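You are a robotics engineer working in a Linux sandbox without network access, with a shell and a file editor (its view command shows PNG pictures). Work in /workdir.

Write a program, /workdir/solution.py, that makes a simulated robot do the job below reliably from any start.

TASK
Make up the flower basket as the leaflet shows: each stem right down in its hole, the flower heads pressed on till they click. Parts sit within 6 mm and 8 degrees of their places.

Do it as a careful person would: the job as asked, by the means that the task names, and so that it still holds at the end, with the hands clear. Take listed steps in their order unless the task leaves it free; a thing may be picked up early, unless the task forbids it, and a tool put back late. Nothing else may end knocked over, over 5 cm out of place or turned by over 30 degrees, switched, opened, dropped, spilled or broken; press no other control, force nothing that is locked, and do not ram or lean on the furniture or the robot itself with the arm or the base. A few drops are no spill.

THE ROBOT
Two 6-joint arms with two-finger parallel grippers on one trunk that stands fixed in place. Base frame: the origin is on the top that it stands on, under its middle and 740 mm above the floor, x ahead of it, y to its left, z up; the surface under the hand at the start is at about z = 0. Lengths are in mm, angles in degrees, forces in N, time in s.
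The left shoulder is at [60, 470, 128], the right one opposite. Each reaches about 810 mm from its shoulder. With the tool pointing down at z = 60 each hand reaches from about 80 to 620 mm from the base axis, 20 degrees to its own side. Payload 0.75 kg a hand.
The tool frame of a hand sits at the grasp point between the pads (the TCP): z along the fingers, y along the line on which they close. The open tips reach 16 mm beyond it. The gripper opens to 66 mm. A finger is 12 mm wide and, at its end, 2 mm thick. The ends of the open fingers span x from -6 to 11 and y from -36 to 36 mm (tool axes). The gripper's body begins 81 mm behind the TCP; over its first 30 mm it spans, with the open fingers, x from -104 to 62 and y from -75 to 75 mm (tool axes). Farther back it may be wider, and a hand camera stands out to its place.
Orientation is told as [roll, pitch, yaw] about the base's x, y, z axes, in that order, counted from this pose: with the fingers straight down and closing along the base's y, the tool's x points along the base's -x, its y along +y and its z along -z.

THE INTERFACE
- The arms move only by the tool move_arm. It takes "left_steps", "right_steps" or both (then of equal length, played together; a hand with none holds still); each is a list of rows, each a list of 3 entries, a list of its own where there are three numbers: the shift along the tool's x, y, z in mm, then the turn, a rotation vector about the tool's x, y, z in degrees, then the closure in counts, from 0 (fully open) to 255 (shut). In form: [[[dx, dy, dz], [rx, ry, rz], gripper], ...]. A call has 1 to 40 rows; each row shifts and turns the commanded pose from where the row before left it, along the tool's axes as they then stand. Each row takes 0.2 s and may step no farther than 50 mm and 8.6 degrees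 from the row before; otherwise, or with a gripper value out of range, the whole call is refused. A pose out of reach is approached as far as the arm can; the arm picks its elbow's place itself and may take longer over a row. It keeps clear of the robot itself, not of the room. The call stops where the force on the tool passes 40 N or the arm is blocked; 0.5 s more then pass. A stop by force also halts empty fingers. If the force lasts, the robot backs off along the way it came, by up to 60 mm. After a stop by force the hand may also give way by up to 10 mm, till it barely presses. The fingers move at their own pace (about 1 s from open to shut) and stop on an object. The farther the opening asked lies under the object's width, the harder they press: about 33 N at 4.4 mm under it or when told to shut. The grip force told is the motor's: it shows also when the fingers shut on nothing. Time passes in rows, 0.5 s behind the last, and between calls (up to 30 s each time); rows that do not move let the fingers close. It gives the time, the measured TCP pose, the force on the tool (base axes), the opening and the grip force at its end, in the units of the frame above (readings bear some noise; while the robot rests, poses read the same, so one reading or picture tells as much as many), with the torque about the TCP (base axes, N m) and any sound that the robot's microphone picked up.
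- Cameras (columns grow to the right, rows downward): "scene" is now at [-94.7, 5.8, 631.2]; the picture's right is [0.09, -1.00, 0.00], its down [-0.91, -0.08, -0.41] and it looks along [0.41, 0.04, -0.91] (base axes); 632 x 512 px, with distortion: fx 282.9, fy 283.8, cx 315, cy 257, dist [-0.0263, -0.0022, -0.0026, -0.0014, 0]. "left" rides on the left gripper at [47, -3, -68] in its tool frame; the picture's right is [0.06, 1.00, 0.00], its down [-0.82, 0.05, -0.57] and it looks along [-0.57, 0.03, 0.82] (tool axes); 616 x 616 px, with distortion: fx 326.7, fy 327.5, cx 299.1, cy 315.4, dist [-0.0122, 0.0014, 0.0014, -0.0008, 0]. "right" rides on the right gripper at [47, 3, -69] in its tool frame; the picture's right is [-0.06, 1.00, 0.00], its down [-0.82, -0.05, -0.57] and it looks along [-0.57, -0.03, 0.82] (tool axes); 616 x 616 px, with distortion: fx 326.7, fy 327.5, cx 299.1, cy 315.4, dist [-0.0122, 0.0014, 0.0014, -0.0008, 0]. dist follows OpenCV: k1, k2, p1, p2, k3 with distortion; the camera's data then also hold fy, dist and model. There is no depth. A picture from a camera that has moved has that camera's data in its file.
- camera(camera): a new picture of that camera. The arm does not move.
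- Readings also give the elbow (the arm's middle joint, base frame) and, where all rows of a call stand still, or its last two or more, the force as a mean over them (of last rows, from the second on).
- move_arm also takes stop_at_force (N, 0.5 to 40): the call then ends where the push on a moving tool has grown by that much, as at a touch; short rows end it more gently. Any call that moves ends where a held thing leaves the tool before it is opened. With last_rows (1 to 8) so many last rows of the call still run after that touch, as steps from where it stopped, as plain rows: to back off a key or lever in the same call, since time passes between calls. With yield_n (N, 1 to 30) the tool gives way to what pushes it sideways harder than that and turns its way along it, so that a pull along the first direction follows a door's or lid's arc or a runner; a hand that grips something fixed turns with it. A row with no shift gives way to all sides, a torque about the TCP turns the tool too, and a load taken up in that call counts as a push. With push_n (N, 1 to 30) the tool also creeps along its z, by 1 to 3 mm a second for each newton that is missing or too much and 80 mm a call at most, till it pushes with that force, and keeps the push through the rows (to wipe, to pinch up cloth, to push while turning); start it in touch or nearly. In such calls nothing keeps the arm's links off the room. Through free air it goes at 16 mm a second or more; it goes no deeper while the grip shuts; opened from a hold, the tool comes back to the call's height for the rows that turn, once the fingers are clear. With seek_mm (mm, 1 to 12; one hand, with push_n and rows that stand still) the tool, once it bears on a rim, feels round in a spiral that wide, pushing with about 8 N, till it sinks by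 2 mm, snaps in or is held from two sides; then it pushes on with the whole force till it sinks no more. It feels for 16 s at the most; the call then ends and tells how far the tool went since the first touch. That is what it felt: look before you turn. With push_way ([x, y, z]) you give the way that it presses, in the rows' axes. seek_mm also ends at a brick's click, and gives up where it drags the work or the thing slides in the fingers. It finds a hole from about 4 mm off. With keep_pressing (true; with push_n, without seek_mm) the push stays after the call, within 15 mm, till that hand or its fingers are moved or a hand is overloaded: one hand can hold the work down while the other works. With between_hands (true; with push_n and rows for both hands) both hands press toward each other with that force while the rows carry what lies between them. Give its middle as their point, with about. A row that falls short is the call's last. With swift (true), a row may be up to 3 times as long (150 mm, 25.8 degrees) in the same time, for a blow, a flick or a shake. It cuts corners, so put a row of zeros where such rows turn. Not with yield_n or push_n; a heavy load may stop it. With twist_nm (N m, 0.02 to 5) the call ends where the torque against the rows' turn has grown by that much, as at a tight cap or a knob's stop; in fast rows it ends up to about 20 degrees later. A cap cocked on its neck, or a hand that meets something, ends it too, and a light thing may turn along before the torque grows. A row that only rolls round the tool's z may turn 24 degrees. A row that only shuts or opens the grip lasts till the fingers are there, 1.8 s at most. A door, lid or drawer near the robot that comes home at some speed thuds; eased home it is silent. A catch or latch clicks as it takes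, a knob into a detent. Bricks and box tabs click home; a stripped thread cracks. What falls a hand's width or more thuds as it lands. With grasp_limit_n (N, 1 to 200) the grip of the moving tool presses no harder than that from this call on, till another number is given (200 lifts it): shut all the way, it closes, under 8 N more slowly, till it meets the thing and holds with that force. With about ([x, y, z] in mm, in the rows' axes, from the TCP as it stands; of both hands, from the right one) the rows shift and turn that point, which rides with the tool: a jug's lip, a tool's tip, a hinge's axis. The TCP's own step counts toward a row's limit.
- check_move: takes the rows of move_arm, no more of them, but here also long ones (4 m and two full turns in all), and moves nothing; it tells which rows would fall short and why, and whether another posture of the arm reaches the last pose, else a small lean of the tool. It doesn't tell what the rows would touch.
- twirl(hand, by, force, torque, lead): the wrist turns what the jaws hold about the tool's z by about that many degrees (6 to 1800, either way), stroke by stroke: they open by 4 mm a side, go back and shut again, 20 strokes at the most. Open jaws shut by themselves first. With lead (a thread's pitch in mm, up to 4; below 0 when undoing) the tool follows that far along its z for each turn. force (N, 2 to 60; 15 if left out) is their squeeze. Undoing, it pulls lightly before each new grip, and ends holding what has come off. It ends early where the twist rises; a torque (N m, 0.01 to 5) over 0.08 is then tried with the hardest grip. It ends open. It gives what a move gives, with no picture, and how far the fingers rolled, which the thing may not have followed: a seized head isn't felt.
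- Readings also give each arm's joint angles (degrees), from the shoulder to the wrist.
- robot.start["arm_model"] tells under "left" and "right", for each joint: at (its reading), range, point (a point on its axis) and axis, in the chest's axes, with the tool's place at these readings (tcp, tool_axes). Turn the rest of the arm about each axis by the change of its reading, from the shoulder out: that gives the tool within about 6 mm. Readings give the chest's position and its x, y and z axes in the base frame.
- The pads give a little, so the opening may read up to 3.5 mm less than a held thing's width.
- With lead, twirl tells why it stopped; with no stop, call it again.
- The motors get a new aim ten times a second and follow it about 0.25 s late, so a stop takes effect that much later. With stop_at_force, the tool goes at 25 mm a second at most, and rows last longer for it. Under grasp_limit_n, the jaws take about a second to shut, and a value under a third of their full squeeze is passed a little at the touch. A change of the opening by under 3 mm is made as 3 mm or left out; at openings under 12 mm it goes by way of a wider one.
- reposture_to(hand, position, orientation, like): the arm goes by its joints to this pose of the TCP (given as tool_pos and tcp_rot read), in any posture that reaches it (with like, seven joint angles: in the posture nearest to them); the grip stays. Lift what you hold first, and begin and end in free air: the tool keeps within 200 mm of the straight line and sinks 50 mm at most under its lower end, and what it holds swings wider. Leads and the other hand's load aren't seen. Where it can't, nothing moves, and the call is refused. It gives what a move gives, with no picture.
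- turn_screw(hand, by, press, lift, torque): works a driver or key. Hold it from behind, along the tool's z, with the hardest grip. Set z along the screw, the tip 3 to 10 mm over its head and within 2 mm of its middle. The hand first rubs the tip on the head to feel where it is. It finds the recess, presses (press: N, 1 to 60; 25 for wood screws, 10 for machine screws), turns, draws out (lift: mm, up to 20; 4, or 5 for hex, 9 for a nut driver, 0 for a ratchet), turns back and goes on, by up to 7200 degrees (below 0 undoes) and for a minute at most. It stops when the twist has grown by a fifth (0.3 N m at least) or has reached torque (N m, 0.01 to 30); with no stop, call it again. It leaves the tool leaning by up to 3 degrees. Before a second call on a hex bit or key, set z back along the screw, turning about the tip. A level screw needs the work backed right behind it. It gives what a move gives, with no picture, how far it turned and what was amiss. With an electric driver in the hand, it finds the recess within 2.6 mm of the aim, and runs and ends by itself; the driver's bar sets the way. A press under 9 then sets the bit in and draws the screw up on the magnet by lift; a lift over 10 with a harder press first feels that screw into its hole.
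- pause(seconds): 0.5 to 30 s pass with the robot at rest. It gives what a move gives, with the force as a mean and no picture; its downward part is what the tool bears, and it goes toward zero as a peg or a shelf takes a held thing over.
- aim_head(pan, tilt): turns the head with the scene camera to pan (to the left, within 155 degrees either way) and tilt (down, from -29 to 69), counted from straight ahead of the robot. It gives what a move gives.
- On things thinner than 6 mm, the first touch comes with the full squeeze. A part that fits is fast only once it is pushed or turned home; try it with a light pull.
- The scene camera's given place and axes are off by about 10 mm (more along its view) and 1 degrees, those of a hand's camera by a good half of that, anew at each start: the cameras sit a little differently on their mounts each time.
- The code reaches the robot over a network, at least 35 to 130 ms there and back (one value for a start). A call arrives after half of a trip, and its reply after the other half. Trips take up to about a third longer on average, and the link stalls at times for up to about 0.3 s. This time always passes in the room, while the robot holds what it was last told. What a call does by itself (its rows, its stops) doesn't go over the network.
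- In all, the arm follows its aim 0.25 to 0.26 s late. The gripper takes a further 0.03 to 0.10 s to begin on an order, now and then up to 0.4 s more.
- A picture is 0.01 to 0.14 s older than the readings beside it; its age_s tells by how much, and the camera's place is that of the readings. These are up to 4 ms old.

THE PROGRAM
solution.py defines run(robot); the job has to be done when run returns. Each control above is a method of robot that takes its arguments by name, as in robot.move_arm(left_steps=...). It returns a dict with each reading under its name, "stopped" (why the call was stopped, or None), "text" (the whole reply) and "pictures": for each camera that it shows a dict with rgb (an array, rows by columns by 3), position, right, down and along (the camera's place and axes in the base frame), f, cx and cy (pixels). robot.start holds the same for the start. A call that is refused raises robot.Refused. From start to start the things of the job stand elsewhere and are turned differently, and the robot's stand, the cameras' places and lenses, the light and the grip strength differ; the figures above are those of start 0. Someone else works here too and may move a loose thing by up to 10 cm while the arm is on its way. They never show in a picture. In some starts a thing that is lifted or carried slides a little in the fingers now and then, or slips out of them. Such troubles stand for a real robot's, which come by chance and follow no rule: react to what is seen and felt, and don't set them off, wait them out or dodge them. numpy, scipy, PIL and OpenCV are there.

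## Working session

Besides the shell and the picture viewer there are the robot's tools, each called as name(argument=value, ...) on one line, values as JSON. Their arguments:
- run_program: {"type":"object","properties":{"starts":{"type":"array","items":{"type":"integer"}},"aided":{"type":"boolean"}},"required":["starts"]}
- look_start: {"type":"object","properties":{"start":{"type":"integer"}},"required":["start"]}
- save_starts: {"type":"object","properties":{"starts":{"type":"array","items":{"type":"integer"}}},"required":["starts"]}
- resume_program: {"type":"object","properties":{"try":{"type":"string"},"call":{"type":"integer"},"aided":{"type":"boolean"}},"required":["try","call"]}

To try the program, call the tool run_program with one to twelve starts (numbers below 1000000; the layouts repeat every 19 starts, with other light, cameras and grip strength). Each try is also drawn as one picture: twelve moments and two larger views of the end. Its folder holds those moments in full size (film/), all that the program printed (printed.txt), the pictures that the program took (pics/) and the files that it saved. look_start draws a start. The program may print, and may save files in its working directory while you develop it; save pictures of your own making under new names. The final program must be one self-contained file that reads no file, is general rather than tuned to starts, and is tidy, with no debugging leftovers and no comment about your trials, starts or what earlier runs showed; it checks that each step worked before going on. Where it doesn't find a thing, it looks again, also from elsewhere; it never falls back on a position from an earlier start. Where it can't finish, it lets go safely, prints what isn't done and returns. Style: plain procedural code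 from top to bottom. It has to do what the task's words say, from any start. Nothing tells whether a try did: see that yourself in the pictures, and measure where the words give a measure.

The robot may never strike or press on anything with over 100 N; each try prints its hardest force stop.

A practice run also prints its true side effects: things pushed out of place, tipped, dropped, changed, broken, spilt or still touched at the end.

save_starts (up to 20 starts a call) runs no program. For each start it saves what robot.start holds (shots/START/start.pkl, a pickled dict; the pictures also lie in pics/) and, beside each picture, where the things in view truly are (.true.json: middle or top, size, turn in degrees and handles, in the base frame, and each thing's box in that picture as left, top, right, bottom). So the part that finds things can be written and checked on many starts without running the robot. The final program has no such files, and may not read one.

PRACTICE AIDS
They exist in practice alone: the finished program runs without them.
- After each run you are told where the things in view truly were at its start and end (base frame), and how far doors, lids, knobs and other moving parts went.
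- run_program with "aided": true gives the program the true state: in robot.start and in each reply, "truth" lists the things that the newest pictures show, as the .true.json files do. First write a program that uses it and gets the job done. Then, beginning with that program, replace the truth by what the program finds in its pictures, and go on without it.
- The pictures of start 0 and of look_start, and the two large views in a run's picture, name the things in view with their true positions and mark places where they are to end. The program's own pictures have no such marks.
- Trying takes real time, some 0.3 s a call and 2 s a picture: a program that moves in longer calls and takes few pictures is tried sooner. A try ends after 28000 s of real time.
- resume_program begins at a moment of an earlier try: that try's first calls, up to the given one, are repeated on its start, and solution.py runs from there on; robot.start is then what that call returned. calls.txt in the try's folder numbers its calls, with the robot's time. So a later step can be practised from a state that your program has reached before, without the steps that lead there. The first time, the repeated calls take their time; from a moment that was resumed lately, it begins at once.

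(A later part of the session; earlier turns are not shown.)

```bash
cd /workdir && cat src/80_job*
```

```text
# ---------------------------------------------------------------- taking and letting go

EMPTY_GRIP = 1.5


def forget(part):
    """Strikes a part that is not where it was thought to be, so that it is looked for again."""
    WORLD["parts"] = [other for other in WORLD["parts"] if other is not part]
    WORLD["lost at"] = np.r_[middle(part)[:2], min(middle(part)[2], 60)]


def make_room(robot, hand, postures):
    """Sends the other arm away if it is near to where this one is to go."""
    other = OTHER[hand]
    if gap_to_balls(*arm_balls(hand, np.array(postures), FULL_OPENING), balls_now(other)).min() < 25:
        travel(robot, other, rest_joints(other), False)


def withdraw(robot, hand):
    """Draws the hand straight out of a tight place: upward if it holds something, else the way with most room."""
    aim = ARM[hand]["aim"]
    tool = tool_at(hand, aim)
    shares = np.array([1.0] if ARM[hand]["holds"] else [0.5, 0, 1, -0.25])[:, None]
    ways = unit(shares * UP - (1 - shares) * axis_of(tool))
    tools = shift(ways[:, None] * np.arange(8, 57, 8.0)[:, None]) @ tool
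    room = clearance(hand, joints_for(hand, tools, aim), ARM[hand]["width"], standing_things(),
                     other=balls_now(OTHER[hand]))
    best = np.argmax(np.minimum(room, 10).min(1) + np.clip(room, -5, 10).mean(1))
    move_straight(robot, hand, tools[best, max(np.sum(room[best] > -99) - 1, 0)], 8)


def come_to(robot, hand, point, target, tolerance, tries):
    """Nudges a point of the tool till it is at a target."""
    for _ in range(tries):
        miss = target - place(tool_now(hand), point)
        if norm(miss[:2]) < tolerance and abs(miss[2]) < 2:
            break
        nudge(robot, hand, point, target)


def pick_up(robot, grip):
    hand, part, arm = grip["hand"], grip["part"], ARM[grip["hand"]]
    part["failed"] = part.get("failed", []) + [grip["hold"][:3]]
    joints = passage(hand, stations((part["pose"] @ grip["tool"])[None], (0, 55), [APPROACH]), 0, [])[0][0]
    make_room(robot, hand, joints)
    set_opening(robot, hand, grip["opening"])
    travel(robot, hand, joints[2])
    if settle_at_rest(part, [look(robot, hand)]) < 0.45:
        forget(part)
        raise Trouble("the " + part["kind"] + " is not where it was")
    tool, pads = part["pose"] @ grip["tool"], place(inverse(grip["tool"]), grip["height"] * UP)
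    for back, tolerance in ((22, 2.0), (0, 1.5)):
        move_straight(robot, hand, tool @ shift(-back * UP), 7)
        come_to(robot, hand, pads, place(tool, pads - back * UP), tolerance, 2)
    seen = inverse(tool_now(hand)) @ part["pose"]
    if not grip["narrowest"] < set_opening(robot, hand, 0) < grip["width"] + 4:
        set_opening(robot, hand, grip["opening"])
        withdraw(robot, hand)
        forget(part)
        raise Trouble("the " + part["kind"] + " was not gripped as planned")
    centred = along(place(seen, grip["height"] * UP) * [1, 0, 1], axis_of(seen) * [1, 0, 1])
    arm.update({"holds": part, "grip": grip, "in hand": centred @ shift(-grip["height"] * UP), "tries": 0})
    withdraw(robot, hand)
    if arm["width"] < EMPTY_GRIP:
        raise Trouble("the " + part["kind"] + " slipped out of the fingers")


def relax(robot, hand, load=0.0):
    """Takes the strain off an arm, leaving it where it is."""
    joints = joints_now(hand)
    ARM[hand]["aim"], ARM[hand]["play"] = joints, np.zeros(6)
    follow(robot, hand, [joints] * 3, forces=np.outer([2 / 3, 1 / 3, 0], -load * UP))


def press(robot, hand, most, is_home):
    """Presses straight down on what the hand touches, ever harder, till it is home or the force is reached."""
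    joints, load = joints_now(hand), 0.0
    ARM[hand]["aim"] = joints
    while load < most and not is_home() and ARM[hand]["force"][2] < 30:
        if follow(robot, hand, [joints] * 3, forces=np.outer(load + np.array([1, 2, 3]), -UP)):
            return
        load += 3
    relax(robot, hand, load)


def let_go(robot, hand, pose):
    """Leaves the held part at a pose."""
    arm = ARM[hand]
    set_opening(robot, hand, arm["grip"]["width"] + RELEASE_PLAY)
    arm["holds"]["pose"], arm["holds"] = pose, None
    withdraw(robot, hand)


def lay_down(robot, hand):
    """Lays the held part on the table, to be taken anew."""
    arm, part = ARM[hand], ARM[hand]["holds"]
    way = way_to_lay(hand, part["kind"], arm["in hand"], arm["grip"]["width"])
    if way["worth"] < -50:
        raise Trouble("there is no way to put the " + part["kind"] + " down")
    make_room(robot, hand, [way["down"], way["above"]])
    travel(robot, hand, way["above"])
    move_straight(robot, hand, tool_at(hand, way["down"]), 5)
    relax(robot, hand)
    let_go(robot, hand, tool_now(hand) @ arm["in hand"])
    forget(part)


# ---------------------------------------------------------------- setting a part in its place

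CAMERA_SLACK = np.r_[4, 4, 4, 0.6, 0.6, 0.6]


def shows(view, points, things):
    """Whether a view has points in plain sight."""
    pixels = project(view, points)
    return (in_picture(view, pixels, 12) & ~hidden(view, points, things)
            & (sample(cv2.blur(tint(view, "black"), (15, 15)), pixels) < 0.6)).all()


def watch(robot, hand, kind, targets, things, postures, headings):
    """A view of targets by the hand that is not at work, from the side that adds most to the headings that they
    have been seen from. The postures are those that the working arm needs room for."""
    worker, target = OTHER[hand], targets.mean(0)
    points, radii = arm_balls(worker, np.array(postures), FULL_OPENING, load_of(worker))
    needed = points.reshape(-1, 3), np.tile(radii, len(postures))
    joints, eyes = viewpoints(hand, target, [56, 66, 76] if kind in STEM_OF else [40, 50, 60], [170, 215, 280], needed)
    if not len(joints):
        raise Trouble("there is no room to watch from")
    sight = free_sight(eyes, targets, things, arm_balls(worker, ARM[worker]["aim"], ARM[worker]["width"]))
    apart = np.min([abs(np.sin(np.radians(bearing(target - eyes) - heading))) for heading in headings], axis=0)
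    worth = 2.5 * np.minimum(sight, 4) + 12 * apart - 0.03 * norm(eyes - target) - 0.02 * norm(joints - ARM[hand]["aim"])
    if ARM[hand]["closure"]:
        set_opening(robot, hand, FULL_OPENING)
    travel_to_best(robot, hand, joints, worth)
    return look(robot, hand)


def tie_to_basket(views):
    """Fits the basket to the first view, and the cameras of the other views to the basket."""
    slack = [np.zeros(6)] + [CAMERA_SLACK] * (len(views) - 1)
    fit_furniture("basket", views, 6, np.r_[4, 4, 2.5, 0, 0, 2], slack)
    return slack


def measure(robot, hand, way, own, close):
    """Finds where the held part and its place are, as the holding hand has it: roughly, or closely from two sides."""
    arm, part = ARM[hand], ARM[hand]["holds"]
    kind, support = part["kind"], support_of(part["kind"], way["hole"])
    part["pose"] = tool_now(hand) @ arm["in hand"]
    targets = np.array([origin(part["pose"]), place(seat_of(kind, way["hole"]), (engagement(kind) + 2) * UP)])
    things, views = standing_things(support if kind in STEM_OF else None), [own]
    headings = [bearing(targets[0] - origin(own["pose"]))]
    plain = shows(own, targets[1:], things + [part])
    for count in range(2 if close and not plain else 1):
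        views.append(watch(robot, OTHER[hand], kind, targets, things, [arm["aim"], way["down"]], headings))
        headings = headings[:plain + count] + [bearing(targets[0] - origin(views[-1]["pose"]))]
    slack = tie_to_basket(views)
    if kind in STEM_OF and settle_at_rest(support, views, 1.5) < 0.35:
        WORLD["in doubt"] = True
        raise Trouble("the " + support["kind"] + " is not where it was set")
    expected = tool_now(hand) @ arm["in hand"]
    pads = tool_now(hand) @ shift(place(arm["in hand"], arm["grip"]["height"] * UP))
    spread = np.r_[2.5, 2, 2.5, [7 if close else 1.5] * 3] if kind in STEM_OF else np.r_[3, 1, 3, 2.5, 5, 2.5]
    for doubt in (1, 3, 8):
        part["pose"] = expected
        if settle(part, views, pads, doubt * spread) > 0.5:
            break
    else:
        raise Trouble("the " + kind + " is not seen in the fingers")
    priors = [(part, pads, doubt * spread), (support, shift(targets[1]), np.r_[2, 2, 1.5, 0, 0, 0.5])]
    fit(priors, views, 2.5, slack, expected)
    arm["in hand"] = inverse(tool_now(hand)) @ part["pose"]


def line_up(robot, hand, hole, gap):
    """Holds the part in line with its place, a gap short of it."""
    kind, tool = ARM[hand]["holds"]["kind"], tool_now(hand)
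    pose, seat = tool @ ARM[hand]["in hand"], seat_of(kind, hole)
    righting = twist(np.r_[STILL, angle_between(axis_of(pose), axis_of(seat)) * unit(np.cross(axis_of(pose), axis_of(seat)))])
    foot = place(seat, (engagement(kind) + gap) * UP)
    move_straight(robot, hand, shift(foot) @ righting @ shift(-origin(pose)) @ tool, 8)


def height_over(hand, hole):
    """How far the held part is from being right home."""
    seat = seat_of(ARM[hand]["holds"]["kind"], hole)
    return origin(inverse(seat) @ tool_now(hand) @ ARM[hand]["in hand"])[2]


def lower(robot, hand, hole, height):
    way = (height - height_over(hand, hole)) * axis_of(seat_of(ARM[hand]["holds"]["kind"], hole))
    move_straight(robot, hand, shift(way) @ tool_at(hand, ARM[hand]["aim"]), 3.5)


def enter(robot, hand, hole):
    """Starts the held part into its hole or onto its peg. The arm is soft, so it stays behind if the part misses."""
    kind = ARM[hand]["holds"]["kind"]
    line_up(robot, hand, hole, 6)
    come_to(robot, hand, origin(ARM[hand]["in hand"]), place(seat_of(kind, hole), (engagement(kind) + 3) * UP), 0.6, 8)
    lower(robot, hand, hole, engagement(kind) - (9 if kind in STEM_OF else 12))
    return height_over(hand, hole) < engagement(kind) - (3.5 if kind in STEM_OF else 5.5)


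def hover(robot, hand):
    """Brings the held part upright over its place, above all that is in the basket.
    Returns the way to set it, or None if it has to be taken another way."""
    arm, part = ARM[hand], ARM[hand]["holds"]
    for _ in range(3):
        way = way_to_put(hand, part["kind"], arm["in hand"], arm["grip"]["width"])
        if way["hole"] is None or way["worth"] < -50:
            return None
        make_room(robot, hand, [way["down"], way["above"]])
        travel(robot, hand, way["above"])
        own = look(robot, hand)
        check_furniture(look(robot, "scene"), own)
        measure(robot, hand, way, own, False)
        if angle_between(axis_of(part["pose"]), UP) < 7:
            break
    return way


def stays_put(part, views):
    """Whether views show a part that has been set still in its place."""
    before = part["pose"]
    agreed = settle(part, views, before @ shift(engagement(part["kind"]) * UP), [1.5, 1.5, 4, 2, 2, 0])
    if agreed > 0.4 and at_seat(part, part["hole"]):
        return True
    part["pose"] = before
    return False


def set_in_place(robot, hand, way):
    part, hole, snaps = ARM[hand]["holds"], way["hole"], WORLD["snaps"]
    kind = part["kind"]
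    for attempt in range(4):
        line_up(robot, hand, hole, 10 if kind in STEM_OF else 16)
        own = look(robot, hand)
        if attempt:
            check_furniture(look(robot, "scene"), own)
        measure(robot, hand, way, own, True)
        if enter(robot, hand, hole) or WORLD["snaps"] > snaps:
            break
    else:
        raise Trouble("the " + kind + " does not go in")
    if kind in STEM_OF:
        press(robot, hand, 21, lambda: WORLD["snaps"] > snaps)
    else:
        lower(robot, hand, hole, -2)
        press(robot, hand, 21, lambda: height_over(hand, hole) < 3)
    part.update(hole=hole, clicked=WORLD["snaps"] > snaps, presses=0)
    let_go(robot, hand, seat_of(kind, hole))
    views = [look(robot, hand), look(robot, OTHER[hand])]
    tie_to_basket(views)
    if not stays_put(part, views) and not part["clicked"]:
        forget(part)
        raise Trouble("the " + kind + " did not stay in its place")


def press_home(robot, part):
    """Presses a head that has not clicked yet with the fingertips."""
    part["presses"] += 1
    tips, snaps, ways = np.array([6.0, 0, 16]), WORLD["snaps"], []
    heading, lean = grid(np.arange(-180, 180, 10.0), [10, 20, 30, 40])
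    for hand in SIDE:
        tools = shift(place(part["pose"], LENGTH[part["kind"]] * UP)) @ pointing(heading, lean) @ shift(-tips)
        joints, worth = passage(hand, stations(tools, (0, 12, 45)), 8, standing_things(part))
        best = np.argmax(worth - 0.1 * lean)
        ways.append((worth[best] - 0.1 * lean[best], hand, joints[best]))
    worth, hand, joints = max(ways, key=lambda way: way[0])
    if worth < -50:
        raise Trouble("there is no room to press the " + part["kind"])
    make_room(robot, hand, joints)
    travel(robot, hand, joints[2])
    set_opening(robot, hand, 8)
    if settle(part, [look(robot, hand)], part["pose"], [3, 3, 1, 1, 1, 0]) < 0.4:
        WORLD["in doubt"] = True
        raise Trouble("the " + part["kind"] + " is not where it was set")
    top = place(part["pose"], LENGTH[part["kind"]] * UP)
    move_straight(robot, hand, tool_at(hand, joints[1]), 8)
    come_to(robot, hand, tips, top + 5 * UP, 1.0, 4)
    move_straight(robot, hand, shift(-10 * UP) @ tool_at(hand, ARM[hand]["aim"]), 3)
    press(robot, hand, 30, lambda: WORLD["snaps"] > snaps)
    part["clicked"] = WORLD["snaps"] > snaps
    move_straight(robot, hand, tool_at(hand, joints[2]), 8)


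# ---------------------------------------------------------------- the job

MOST_STEPS = 140
MOST_TROUBLES = 30


def check_basket(robot):
    """Looks at all that has been set and strikes what is not in its place. Returns whether all is well."""
    views = inspect(robot, middle(WORLD["basket"]) + 70 * UP, 3, (230, 270, 310), basket_top() + 10)
    tie_to_basket(views)
    count, WORLD["in doubt"] = len(set_parts()), False
    for kind in reversed(ORDER):
        for part in parts_of(kind):
            bears_head = any(part_at(head, part.get("hole", -1)) for head in STEM_OF if STEM_OF[head] == kind)
            if "hole" in part and not bears_head and not stays_put(part, views):
                forget(part)
    return len(set_parts()) == count


def take_stock(robot):
    """Frees the hands, and finds again what has been moved, dropped or laid down."""
    for hand, arm in ARM.items():
        part = arm["holds"]
        if part and set_opening(robot, hand, 0) < EMPTY_GRIP:
            part["pose"], arm["holds"] = tool_now(hand) @ arm["in hand"], None
            forget(part)
        if clearance(hand, arm["aim"], arm["width"], standing_things(), load_of(hand)) < 8:
            withdraw(robot, hand)
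    overview(robot)
    for kind in ("basket", "tray", "rack"):
        if WORLD[kind]["moved"]:
            survey(robot, kind)
    if WORLD.get("in doubt"):
        check_basket(robot)
    for kind in ORDER:
        if missing(kind) and open_holes(kind):
            seek(robot, kind, places=[WORLD["lost at"]] if "lost at" in WORLD else [])
            for part in loose_parts(kind):
                for hole in open_holes(kind):
                    if at_seat(part, hole):
                        part.update(hole=hole, clicked=False, presses=0)


def unpressed():
    return [part for part in set_parts() if part["kind"] in STEM_OF and not part["clicked"]]


def take_step(robot):
    """Does the next thing that the leaflet asks for. Returns whether the basket is finished."""
    for hand, arm in ARM.items():
        if arm["holds"]:
            arm["tries"] += 1
            way = arm["tries"] < 4 and hover(robot, hand)
            if way:
                set_in_place(robot, hand, way)
            else:
                lay_down(robot, hand)
                take_stock(robot)
            return False
    for part in unpressed():
        if part["presses"] < 3:
            press_home(robot, part)
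            return False
    for kind in ORDER:
        if open_holes(kind):
            if not loose_parts(kind):
                raise Trouble("a " + kind + " is not to be found")
            pick_up(robot, choose_grip(kind))
            return False
    if not check_basket(robot):
        raise Trouble("a part has left its place")
    return True


def finish(robot):
    """Lets go of what is still held, takes the hands away and tells what is not done."""
    try:
        for hand, arm in ARM.items():
            if arm["holds"]:
                withdraw(robot, hand)
                lay_down(robot, hand)
        rest_arms(robot)
    except Trouble as trouble:
        print("Not done: the hands could not be cleared away:", trouble)
    for kind in ORDER:
        left = len(SLOTS[kind][1]) - sum("hole" in part for part in parts_of(kind))
        if left:
            print(f"Not done: {left} x {kind} not in the basket")
    for part in unpressed():
        print(f"Not done: a {part['kind']} was not heard to click")


def run(robot):
    wake(robot)
    prepared, unsure, troubles = False, False, 0
    for _ in range(MOST_STEPS):
        try:
            if not prepared:
                prepare(robot)
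            elif unsure:
                take_stock(robot)
            prepared, unsure = True, False
            if take_step(robot):
                break
        except (Trouble, ValueError) as trouble:
            print("Trouble:", trouble)
            troubles, unsure = troubles + 1, True
            if troubles == MOST_TROUBLES:
                break
    finish(robot)
```

```bash
cd /workdir && cat src/10_* src/20_* src/30_* src/50_*
```

```text
"""Makes up the flower basket: sprigs, short stems, long stems, cosmos heads, pompom heads, lily.

Lengths are in mm and angles in degrees. A pose is a 4 x 4 matrix in the base frame.
A part's pose has its origin at the part's foot and its z along the part's axis.
"""
from functools import lru_cache, partial

import cv2
import numpy as np
from scipy import ndimage
from scipy.optimize import least_squares
from scipy.spatial import ConvexHull
from scipy.spatial.transform import Rotation

# ---------------------------------------------------------------- geometry

UP = np.array([0.0, 0.0, 1.0])
SIDE = {"left": -1, "right": 1}
OTHER = {"left": "right", "right": "left"}
SHOULDER = {"left": np.array([60.0, 470.0, 128.1]), "right": np.array([60.0, -470.0, 128.1])}
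UPPER_ARM = np.array([59.55, 0.0, 300.0])
FOREARM = 300.0
HAND = 199.7
JOINT_LOW = np.array([-168, -98, 22, -168, -98, -170])
JOINT_HIGH = np.array([168, 66, 168, 168, 121, 170])


def norm(v):
    return np.linalg.norm(v, axis=-1)


def unit(v):
    return v / (norm(v)[..., None] + 1e-12)


def shift(v):
    v = np.asarray(v, float)
    pose = np.tile(np.eye(4), v.shape[:-1] + (1, 1))
    pose[..., :3, 3] = v
    return pose


def turn(axis, angle):
    """Turn about the x, y or z axis (0, 1, 2)."""
    angle = np.radians(angle)
    i, j = (axis + 1) % 3, (axis + 2) % 3
    pose = np.tile(np.eye(4), np.shape(angle) + (1, 1))
    pose[..., i, i] = pose[..., j, j] = np.cos(angle)
    pose[..., j, i] = np.sin(angle)
    pose[..., i, j] = -np.sin(angle)
    return pose


def twist(step):
    """Pose made of a shift and a rotation vector."""
    pose = shift(step[:3])
    pose[:3, :3] = Rotation.from_rotvec(step[3:], degrees=True).as_matrix()
    return pose


def untwist(pose):
    return np.r_[pose[:3, 3], Rotation.from_matrix(pose[:3, :3]).as_rotvec(degrees=True)]


def inverse(pose):
    return np.linalg.inv(pose)


def place(pose, points):
    """Points of a pose's own frame in the frame that the pose is given in."""
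    points = np.asarray(points, float)
    if points.ndim == 1:
        return pose[..., :3, :3] @ points + pose[..., :3, 3]
    return points @ np.swapaxes(pose[..., :3, :3], -1, -2) + pose[..., None, :3, 3]


def origin(pose):
    return pose[..., :3, 3]


def axis_of(pose):
    return pose[..., :3, 2]


def along(point, direction):
    """Pose at a point with its z along a direction."""
    direction = unit(np.asarray(direction, float))
    heading = np.degrees(np.arctan2(direction[..., 1], direction[..., 0]))
    return shift(point) @ turn(2, heading) @ turn(1, angle_between(direction, UP))


def angle_between(a, b):
    return np.degrees(np.arccos(np.clip((unit(a) * unit(b)).sum(-1), -1, 1)))


def bearing(v):
    return np.degrees(np.arctan2(v[..., 1], v[..., 0]))


def wrap(angle, period=360):
    return (angle + period / 2) % period - period / 2


def pointing(heading, lean):
    """Tool axes with the fingers leaning from straight down toward a heading."""
    return turn(2, heading) @ turn(1, 180 - np.asarray(lean, float))


def grid(*ranges):
    return [values.ravel() for values in np.meshgrid(*ranges, indexing="ij")]


def arm_frames(hand, joints):
    """Poses of the upper arm, the forearm, the wrist and the tool."""
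    q, side = np.moveaxis(np.asarray(joints, float), -1, 0), SIDE[hand]
    upper = shift(SHOULDER[hand]) @ turn(2, side * q[0]) @ turn(1, q[1])
    fore = upper @ shift(UPPER_ARM) @ turn(1, q[2]) @ turn(2, side * q[3])
    wrist = fore @ shift(FOREARM * UP) @ turn(1, q[4])
    return upper, fore, wrist, wrist @ turn(2, side * q[5]) @ shift(HAND * UP)


def tool_at(hand, joints):
    return arm_frames(hand, joints)[3]


def joints_for(hand, tool, like=None):
    """Joint angles for tool poses, with the wrist nearest to `like`; NaN where out of reach."""
    side, upper = SIDE[hand], norm(UPPER_ARM)
    wrist = origin(tool) - HAND * axis_of(tool) - SHOULDER[hand]
    span, crank = norm(wrist), angle_between(UPPER_ARM, UP)
    with np.errstate(invalid="ignore"):
        elbow = np.degrees(np.arccos((span**2 - upper**2 - FOREARM**2) / (2 * upper * FOREARM)))
        lift = np.degrees(np.arccos((span**2 + upper**2 - FOREARM**2) / (2 * upper * span)))
    waist, pitch = bearing(wrist), angle_between(wrist, UP) - lift
    rest = np.swapaxes(turn(2, waist) @ turn(1, pitch + elbow), -1, -2) @ tool
    joints = np.stack([side * waist, pitch - crank, elbow + crank, side * bearing(axis_of(rest)),
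                       angle_between(axis_of(rest), UP), side * bearing(rest[..., 2, :2] * [-1, 1])], -1)
    flipped = wrap(joints * [1, 1, 1, 1, -1, 1] + [0, 0, 0, 180, 0, 180])
    roll = 0 if like is None else np.asarray(like)[..., 3]
    joints = np.where((abs(flipped[..., 3] - roll) < abs(joints[..., 3] - roll))[..., None], flipped, joints)
    allowed = ((joints >= JOINT_LOW) & (joints <= JOINT_HIGH)).all(-1)
    return np.where(allowed[..., None], joints, np.nan)


def joint_step(hand, joints, tool):
    """Least change of the joints that brings the tool to a nearby pose."""
    poses = tool_at(hand, joints + np.vstack([np.zeros(6), 0.01 * np.eye(6)]))
    back = inverse(poses[0])
    slopes = np.array([untwist(back @ pose) / 0.01 for pose in poses[1:]]).T
    return np.linalg.solve(slopes.T @ slopes + 0.02 * np.eye(6), slopes.T @ untwist(back @ tool))


# ---------------------------------------------------------------- driving the arms

FULL_OPENING = 66.0
FRICTION_PLAY = np.array([0.13, 0.62, 0.40, 0.12, 0.12, 0.05])
COMPLIANCE = np.array([0.2, 0.225, 0.2, 0.2, 0.15, 0.2])
STILL = [0.0, 0.0, 0.0]

ARM = {}
WORLD = {}


class Trouble(Exception):
    """A step did not go as planned."""


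def read_pose(reply, hand):
    roll, pitch, yaw = reply[hand + "_tcp_rot"]
    return shift(reply[hand + "_tool_pos"]) @ turn(2, yaw) @ turn(1, pitch) @ turn(0, roll) @ turn(1, 180)


def joint_error(hand, joints):
    """How far the joints truly stand from their readings."""
    calibration = ARM[hand]["calibration"]
    return calibration[:6] + calibration[12] * reach_of(hand, joints)[..., None] * np.eye(6)[1]


def reach_of(hand, joints):
    """How far the hand is from the shoulder, as a share of the usual distance less one."""
    middle = place(tool_at(hand, joints), [0, 0, -150])
    return norm((middle - SHOULDER[hand])[..., :2]) / 500 - 1


def sag(hand, joints):
    """How far the joints sink below their command."""
    return (np.array([0, 1.1, 0.42, 0, 0.1, 0]) + 1.1 * reach_of(hand, joints)[..., None] * np.eye(6)[1])


def listen(reply):
    WORLD["snaps"] += "snap" in str(reply.get("heard"))


def take_readings(reply):
    for hand, arm in ARM.items():
        coarse = np.delete(np.array(reply[hand + "_joint angles"], float), 2)
        arm["read"] = coarse + joint_step(hand, coarse, read_pose(reply, hand))
        arm["width"] = reply[hand + "_width"]
        arm["force"] = np.array(reply[hand + "_force"], float)
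    listen(reply)
    return reply


def joints_now(hand):
    return ARM[hand]["read"] + joint_error(hand, ARM[hand]["read"])


def tool_now(hand):
    return tool_at(hand, joints_now(hand))


def resync(hand):
    """After a stop the arm is commanded to stay where it is."""
    arm = ARM[hand]
    arm["command"] = tool_at(hand, arm["read"] - sag(hand, arm["read"]))
    arm["aim"], arm["play"] = joints_now(hand), np.zeros(6)


def command_for(hand, joints, force=STILL):
    """Tool pose to command for the joints to end at given angles, ahead of their sag and friction."""
    arm = ARM[hand]
    arm["play"] = np.clip(arm["play"] + (joints - arm["aim"]) / 0.03, -1, 1)
    arm["aim"] = joints
    lead = FRICTION_PLAY * arm["play"] - sag(hand, joints) + strain(hand, joints, force)
    return tool_at(hand, joints - joint_error(hand, joints) + lead)


def swing(robot, hand, joints):
    """Moves the arm by its joints. Returns why it stopped, or None."""
    arm, start = ARM[hand], ARM[hand]["aim"]
    command = command_for(hand, joints)
    position = origin(command).round(1)
    yaw, pitch, roll = Rotation.from_matrix((command @ turn(1, 180))[:3, :3]).as_euler("ZYX", degrees=True).round(1)
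    try:
        reply = robot.reposture_to(hand=hand, position=position.tolist(), orientation=[roll, pitch, yaw],
                                   like=np.insert(joints, 2, 0).tolist())
    except robot.Refused:
        return follow(robot, hand, np.linspace(start, joints, int(abs(joints - start).max() / 3) + 2))
    arm["command"] = shift(position) @ turn(2, yaw) @ turn(1, pitch) @ turn(0, roll) @ turn(1, 180)
    if take_readings(reply)["stopped"]:
        resync(hand)
    return reply["stopped"]


def levers(hand, joints, point=STILL):
    """How far a point of the tool goes for one degree of each joint."""
    points = place(tool_at(hand, joints + np.vstack([np.zeros(6), 0.01 * np.eye(6)])), point)
    return (points[1:] - points[0]) / 0.01


def strain(hand, joints, force):
    """How far the joints must be commanded beyond their place for the tool to exert a force."""
    return COMPLIANCE * (np.degrees(levers(hand, joints)) @ force) / 1000


def follow(robot, hand, path, rest=1, forces=None, **options):
    """Leads the joints along a path. Returns why the arm stopped, or None."""
    arm, rows = ARM[hand], []
    for joints, force in zip(path, np.zeros((len(path), 3)) if forces is None else forces):
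        command = command_for(hand, joints, force)
        step = untwist(inverse(arm["command"]) @ command)
        for left in range(int(max(norm(step[:3]) / 48, norm(step[3:]) / 8.3)) + 1, 0, -1):
            step = (untwist(inverse(arm["command"]) @ command) / left).round(1)
            rows.append([step[:3].tolist(), step[3:].tolist(), arm["closure"]])
            arm["command"] = arm["command"] @ twist(step)
    rows += [[STILL, STILL, arm["closure"]]] * rest
    for first in range(0, len(rows), 40):
        reply = take_readings(robot.move_arm(**{hand + "_steps": rows[first:first + 40]}, **options))
        if reply["stopped"]:
            resync(hand)
            return reply["stopped"]
    return None


def line_path(hand, start, goal, step, like):
    """Joints along a straight line of the tool; NaN where it leaves the arm's reach."""
    way = untwist(inverse(start) @ goal)
    count = int(max(norm(way[:3]), 4 * norm(way[3:])) / step) + 1
    path = []
    for share in np.arange(1, count + 1) / count:
        like = joints_for(hand, start @ twist(way * share), like)
        path.append(like)


def move_straight(robot, hand, goal, step):
    aim = ARM[hand]["aim"]
    path = line_path(hand, tool_at(hand, aim), goal, step, aim)
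    if np.isnan(path).any():
        raise Trouble("a straight move is out of reach")
    stopped = follow(robot, hand, path)
    if stopped:
        raise Trouble("the arm stopped: " + stopped)


def nudge(robot, hand, point, target, step=2.5):
    """Takes a point of the tool to a target close by. Small sideways misses are made good by the wrist,
    which has the least friction. Returns what is left of the miss."""
    aim = ARM[hand]["aim"]
    miss = target - place(tool_now(hand), point)
    fine = miss * [1, 1, 0] * (norm(miss[:2]) < 3)
    slopes = levers(hand, aim, point)[:, :2]
    shares = slopes * np.array([0.05, 0, 0.01, 1, 1, 0.5])[:, None]
    correction = np.interp(norm(fine), [0.5, 2], [0.45, 0.85]) * shares @ np.linalg.solve(slopes.T @ shares, fine[:2])
    rise = miss[2] - correction @ levers(hand, aim, point)[:, 2]
    way = np.r_[(miss - fine)[:2], rise * (abs(rise) > 1.2)]
    path = line_path(hand, tool_at(hand, aim), shift(way) @ tool_at(hand, aim), step, aim) + correction
    if np.isnan(path).any() or follow(robot, hand, path):
        raise Trouble("the hand could not be set in place")
    return target - place(tool_now(hand), point)


def set_opening(robot, hand, opening, squeeze=200):
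    arm = ARM[hand]
    arm["closure"] = int(np.clip(round(255 * (1 - opening / FULL_OPENING)), 0, 255))
    take_readings(robot.move_arm(**{hand + "_steps": [[STILL, STILL, arm["closure"]]]}, grasp_limit_n=squeeze))
    return arm["width"]


def wake(robot):
    """Sets up the books that are kept on both arms."""
    start = robot.start
    WORLD.clear()
    WORLD.update(snaps=0, parts=[], rng=np.random.default_rng(0))
    for hand in SIDE:
        axes = np.array(start["arm_model"][hand]["tool_axes"]).T
        tool = shift(start[hand + "_tool_pos"])
        tool[:3, :3] = Rotation.from_matrix(axes).as_matrix()
        ARM[hand] = {"calibration": np.zeros(13), "closure": 0, "holds": None,
                     "mount": inverse(tool) @ given_camera(start["pictures"][hand])}
    take_readings(start)
    for hand in SIDE:
        resync(hand)


# ---------------------------------------------------------------- cameras

def given_camera(picture):
    pose = shift(picture["position"])
    axes = np.array([picture["right"], picture["down"], picture["along"]]).T
    pose[:3, :3] = Rotation.from_matrix(axes).as_matrix()
    return pose


def camera_mount(hand):
    """True pose of a hand's camera in the tool frame."""
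    calibration, mount = ARM[hand]["calibration"], ARM[hand]["mount"]
    return shift(origin(mount)) @ twist(calibration[6:12]) @ shift(-origin(mount)) @ mount


def locate_view(view):
    """Works out where the camera truly was."""
    hand = view["camera"]
    if hand == "scene":
        view["pose"] = view["given"] @ WORLD.get("head_error", np.eye(4))
    else:
        view["tool"] = tool_at(hand, view["read"] + joint_error(hand, view["read"]))
        view["pose"] = view["tool"] @ camera_mount(hand)
    return view


def make_view(camera, picture):
    view = {"camera": camera, "rgb": np.asarray(picture["rgb"], np.uint8), "given": given_camera(picture),
            "focal": np.array([picture["f"], picture.get("fy", picture["f"])]),
            "centre": np.array([picture["cx"], picture["cy"]]),
            "dist": np.array(picture.get("dist", np.zeros(5)), float)}
    if camera != "scene":
        arm = ARM[camera]
        view["read"] = arm["read"] + joint_step(camera, arm["read"], view["given"] @ inverse(arm["mount"]))
    return locate_view(view)


def look(robot, camera):
    reply = robot.camera(camera=camera)
    listen(reply)
    view = make_view(camera, reply["pictures"][camera])
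    view["arms"] = [arm_balls(hand, joints_now(hand), ARM[hand]["width"]) for hand in SIDE]
    return view


def project(view, points):
    """Pixels of points; far outside the picture for those that the camera cannot see."""
    local = (np.asarray(points, float) - origin(view["pose"])) @ view["pose"][:3, :3]
    depth = np.maximum(local[..., 2], 1e-3)
    x, y = np.clip(local[..., 0] / depth, -2, 2), np.clip(local[..., 1] / depth, -2, 2)
    k1, k2, p1, p2, k3 = view["dist"]
    r2 = x * x + y * y
    gain = 1 + np.minimum(r2, 3) * (k1 + np.minimum(r2, 3) * (k2 + np.minimum(r2, 3) * k3))
    bent = np.stack([x * gain + 2 * p1 * x * y + p2 * (r2 + 2 * x * x),
                     y * gain + 2 * p2 * x * y + p1 * (r2 + 2 * y * y)], -1)
    return np.where(local[..., 2:] > 5, bent * view["focal"] + view["centre"], -999)


def camera_rays(view, pixels):
    """Rays through pixels, in the camera's own frame, at unit depth."""
    matrix = np.array([[view["focal"][0], 0, view["centre"][0]], [0, view["focal"][1], view["centre"][1]], [0, 0, 1]])
    pixels = np.asarray(pixels, float).reshape(-1, 1, 2)
    if not len(pixels):
        return np.zeros((0, 3))
    flat = cv2.undistortPoints(pixels, matrix, view["dist"]).reshape(-1, 2)
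    return np.c_[flat, np.ones(len(flat))]


def at_height(view, pixels, height):
    """Points at a height that the pixels show; NaN for rays that do not go down to it."""
    rays, eye = camera_rays(view, pixels) @ view["pose"][:3, :3].T, origin(view["pose"])
    with np.errstate(divide="ignore"):
        lengths = (height - eye[2]) / rays[:, 2]
    return eye + rays * np.where((lengths > 0) & (lengths < 3000), lengths, np.nan)[:, None]


def in_picture(view, pixels, border=1):
    size = np.array(view["rgb"].shape[1::-1])
    return ((pixels >= border) & (pixels <= size - 1 - border)).all(-1)


def sample(image, pixels):
    """Values of an image between its pixels."""
    flat = np.asarray(pixels, np.float32).reshape(-1, 2)
    padded = np.resize(flat, (len(flat) // 1000 + 1, 1000, 2))
    values = cv2.remap(image, padded, None, cv2.INTER_LINEAR, borderMode=cv2.BORDER_REPLICATE)
    return values.reshape((-1,) + image.shape[2:])[:len(flat)].reshape(pixels.shape[:-1] + image.shape[2:])


# ---------------------------------------------------------------- shapes of the things

def round_piece(colour, *profile, bore=0, solid=True):
    """Piece that is round about z, given by the (height, radius) pairs of a convex profile."""
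    heights, radii = np.array(profile, float).T
    ring = np.exp(2j * np.pi * np.arange(24) / 24)
    corners = np.array([[r * c.real, r * c.imag, h] for h, r in profile for c in ring])
    rim = np.c_[np.r_[bore, radii, bore, bore], np.r_[heights[0], heights, heights[-1], heights[0]]]
    rim = rim if bore else rim[:-1]
    normals = unit(np.diff(rim, axis=0)[:, ::-1] * [1, -1])
    return {"colour": colour, "corners": corners, "profile": (heights, radii), "solid": solid,
            "normals": normals, "levels": (normals * rim[1:]).sum(1)}


def flat_piece(colour, corners, solid=True):
    """Convex piece with flat faces."""
    corners = np.array(corners, float)
    faces = np.unique(ConvexHull(corners).equations.round(4), axis=0)
    return {"colour": colour, "corners": corners, "solid": solid, "normals": faces[:, :3], "levels": -faces[:, 3]}


def block(colour, length, depth, height, x=0, y=0, solid=True):
    corners = grid([x - length / 2, x + length / 2], [y - depth / 2, y + depth / 2], [0, height])
    return flat_piece(colour, np.transpose(corners), solid)


def stem_pieces(colour, collar):
    return [round_piece(colour, (0, 1.2), (3.5, 2.8), (collar - 21, 2.8)),
            round_piece(colour, (collar - 21, 2.8), (collar - 14, 5.8), (collar, 5.8)),
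            round_piece(colour, (collar, 1.8), (collar + 7, 1.8))]


LEAFLET_FACE = turn(1, 31)
SHAPES = {
    "leaf sprig": [round_piece("pine", (0, 0.9), (3.5, 2.4), (40, 2.4)),
                   round_piece("leaf", (40, 3), (52, 10.5), (66, 13), (79, 12), (88, 4))],
    "short stem": stem_pieces("lime", 72),
    "long stem": stem_pieces("pine", 102),
    "cosmos head": [round_piece("lime", (0, 7.6), (9, 7.6)), round_piece("orange", (9, 4.5), (21, 22), (25, 22))],
    "pompom head": [round_piece("lime", (0, 7.6), (9, 7.6)),
                    round_piece("yellow", *[(24 - 16 * np.cos(a), 16 * np.sin(a)) for a in np.linspace(0.2, 2.94, 9)])],
    "lily": [round_piece("lime", (0, 1.2), (3.5, 2.8), (136, 2.8)), round_piece("pale", (136, 3), (170, 20))],
    "basket": [round_piece("foam", (58, 71), (58.1, 71), solid=False), round_piece(None, (0, 76), (55, 80)),
               round_piece(None, (50, 80), (62, 80), bore=73)],
    "rack": [block("wood", 209, 168, 34)],
    "tray": [block("blue", 226, 168, 14, solid=False), block(None, 226, 168, 4), block(None, 5, 168, 14, x=-110),
             block(None, 5, 168, 14, x=110), block(None, 226, 5, 14, y=-81), block(None, 226, 5, 14, y=81)],
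    "leaflet": [flat_piece(None, [[x, y, z] for y in (-213, 213) for x, z in ((0, 0), (156, 259), (160, 0))])],
}
FURNITURE = ("basket", "rack", "tray", "leaflet")
LENGTH = {kind: max(piece["corners"][:, 2].max() for piece in pieces) for kind, pieces in SHAPES.items()}
BOUND = {kind: max(norm(piece["corners"] - LENGTH[kind] / 2 * UP).max() for piece in pieces)
         for kind, pieces in SHAPES.items()}


def radius_at(kind, heights):
    return np.max([np.interp(heights, *piece["profile"], left=0, right=0) for piece in SHAPES[kind]], axis=0)


def middle(thing):
    return place(thing["pose"], LENGTH[thing["kind"]] / 2 * UP)


def distance_to(things, points, limit=60.0):
    """Distance from points to the nearest of the things, up to a limit; below zero inside."""
    flat = points.reshape(-1, 3)
    found = np.full(len(flat), limit)
    squares = (flat * flat).sum(1)
    for thing in things:
        centre = middle(thing)
        near = np.nonzero(squares - flat @ (2 * centre) < (BOUND[thing["kind"]] + limit) ** 2 - centre @ centre)[0]
        if not len(near):
            continue
        local = (flat[near] - origin(thing["pose"])) @ thing["pose"][:3, :3]
        polar = np.c_[np.hypot(local[:, 0], local[:, 1]), local[:, 2]]
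        for piece in SHAPES[thing["kind"]]:
            if piece["solid"]:
                beyond = piece["normals"] @ (polar if "profile" in piece else local).T - piece["levels"][:, None]
                found[near] = np.minimum(found[near], beyond.max(0))
    return found.reshape(points.shape[:-1])


def furniture():
    return [WORLD[kind] for kind in FURNITURE if kind in WORLD]


def standing_things(*but):
    """All known things that no hand holds."""
    left_out = list(but) + [arm["holds"] for arm in ARM.values()]
    return [thing for thing in furniture() + WORLD["parts"] if all(thing is not other for other in left_out)]


def parts_of(kind):
    return [part for part in WORLD["parts"] if part["kind"] == kind]


def set_parts():
    return [part for part in WORLD["parts"] if "hole" in part]


def basket_top():
    return max([part["pose"][2, 3] + LENGTH[part["kind"]] for part in set_parts()], default=0)


def buried(part):
    """Length of the part's foot that sits in a hole."""
    heights = np.arange(0, 40.0)
    inside = distance_to(furniture(), place(part["pose"], np.outer(heights, UP))) < 0
    return heights[inside].max() + 1 if inside.sum() > 8 and axis_of(part["pose"])[2] > 0.9 else 0
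```

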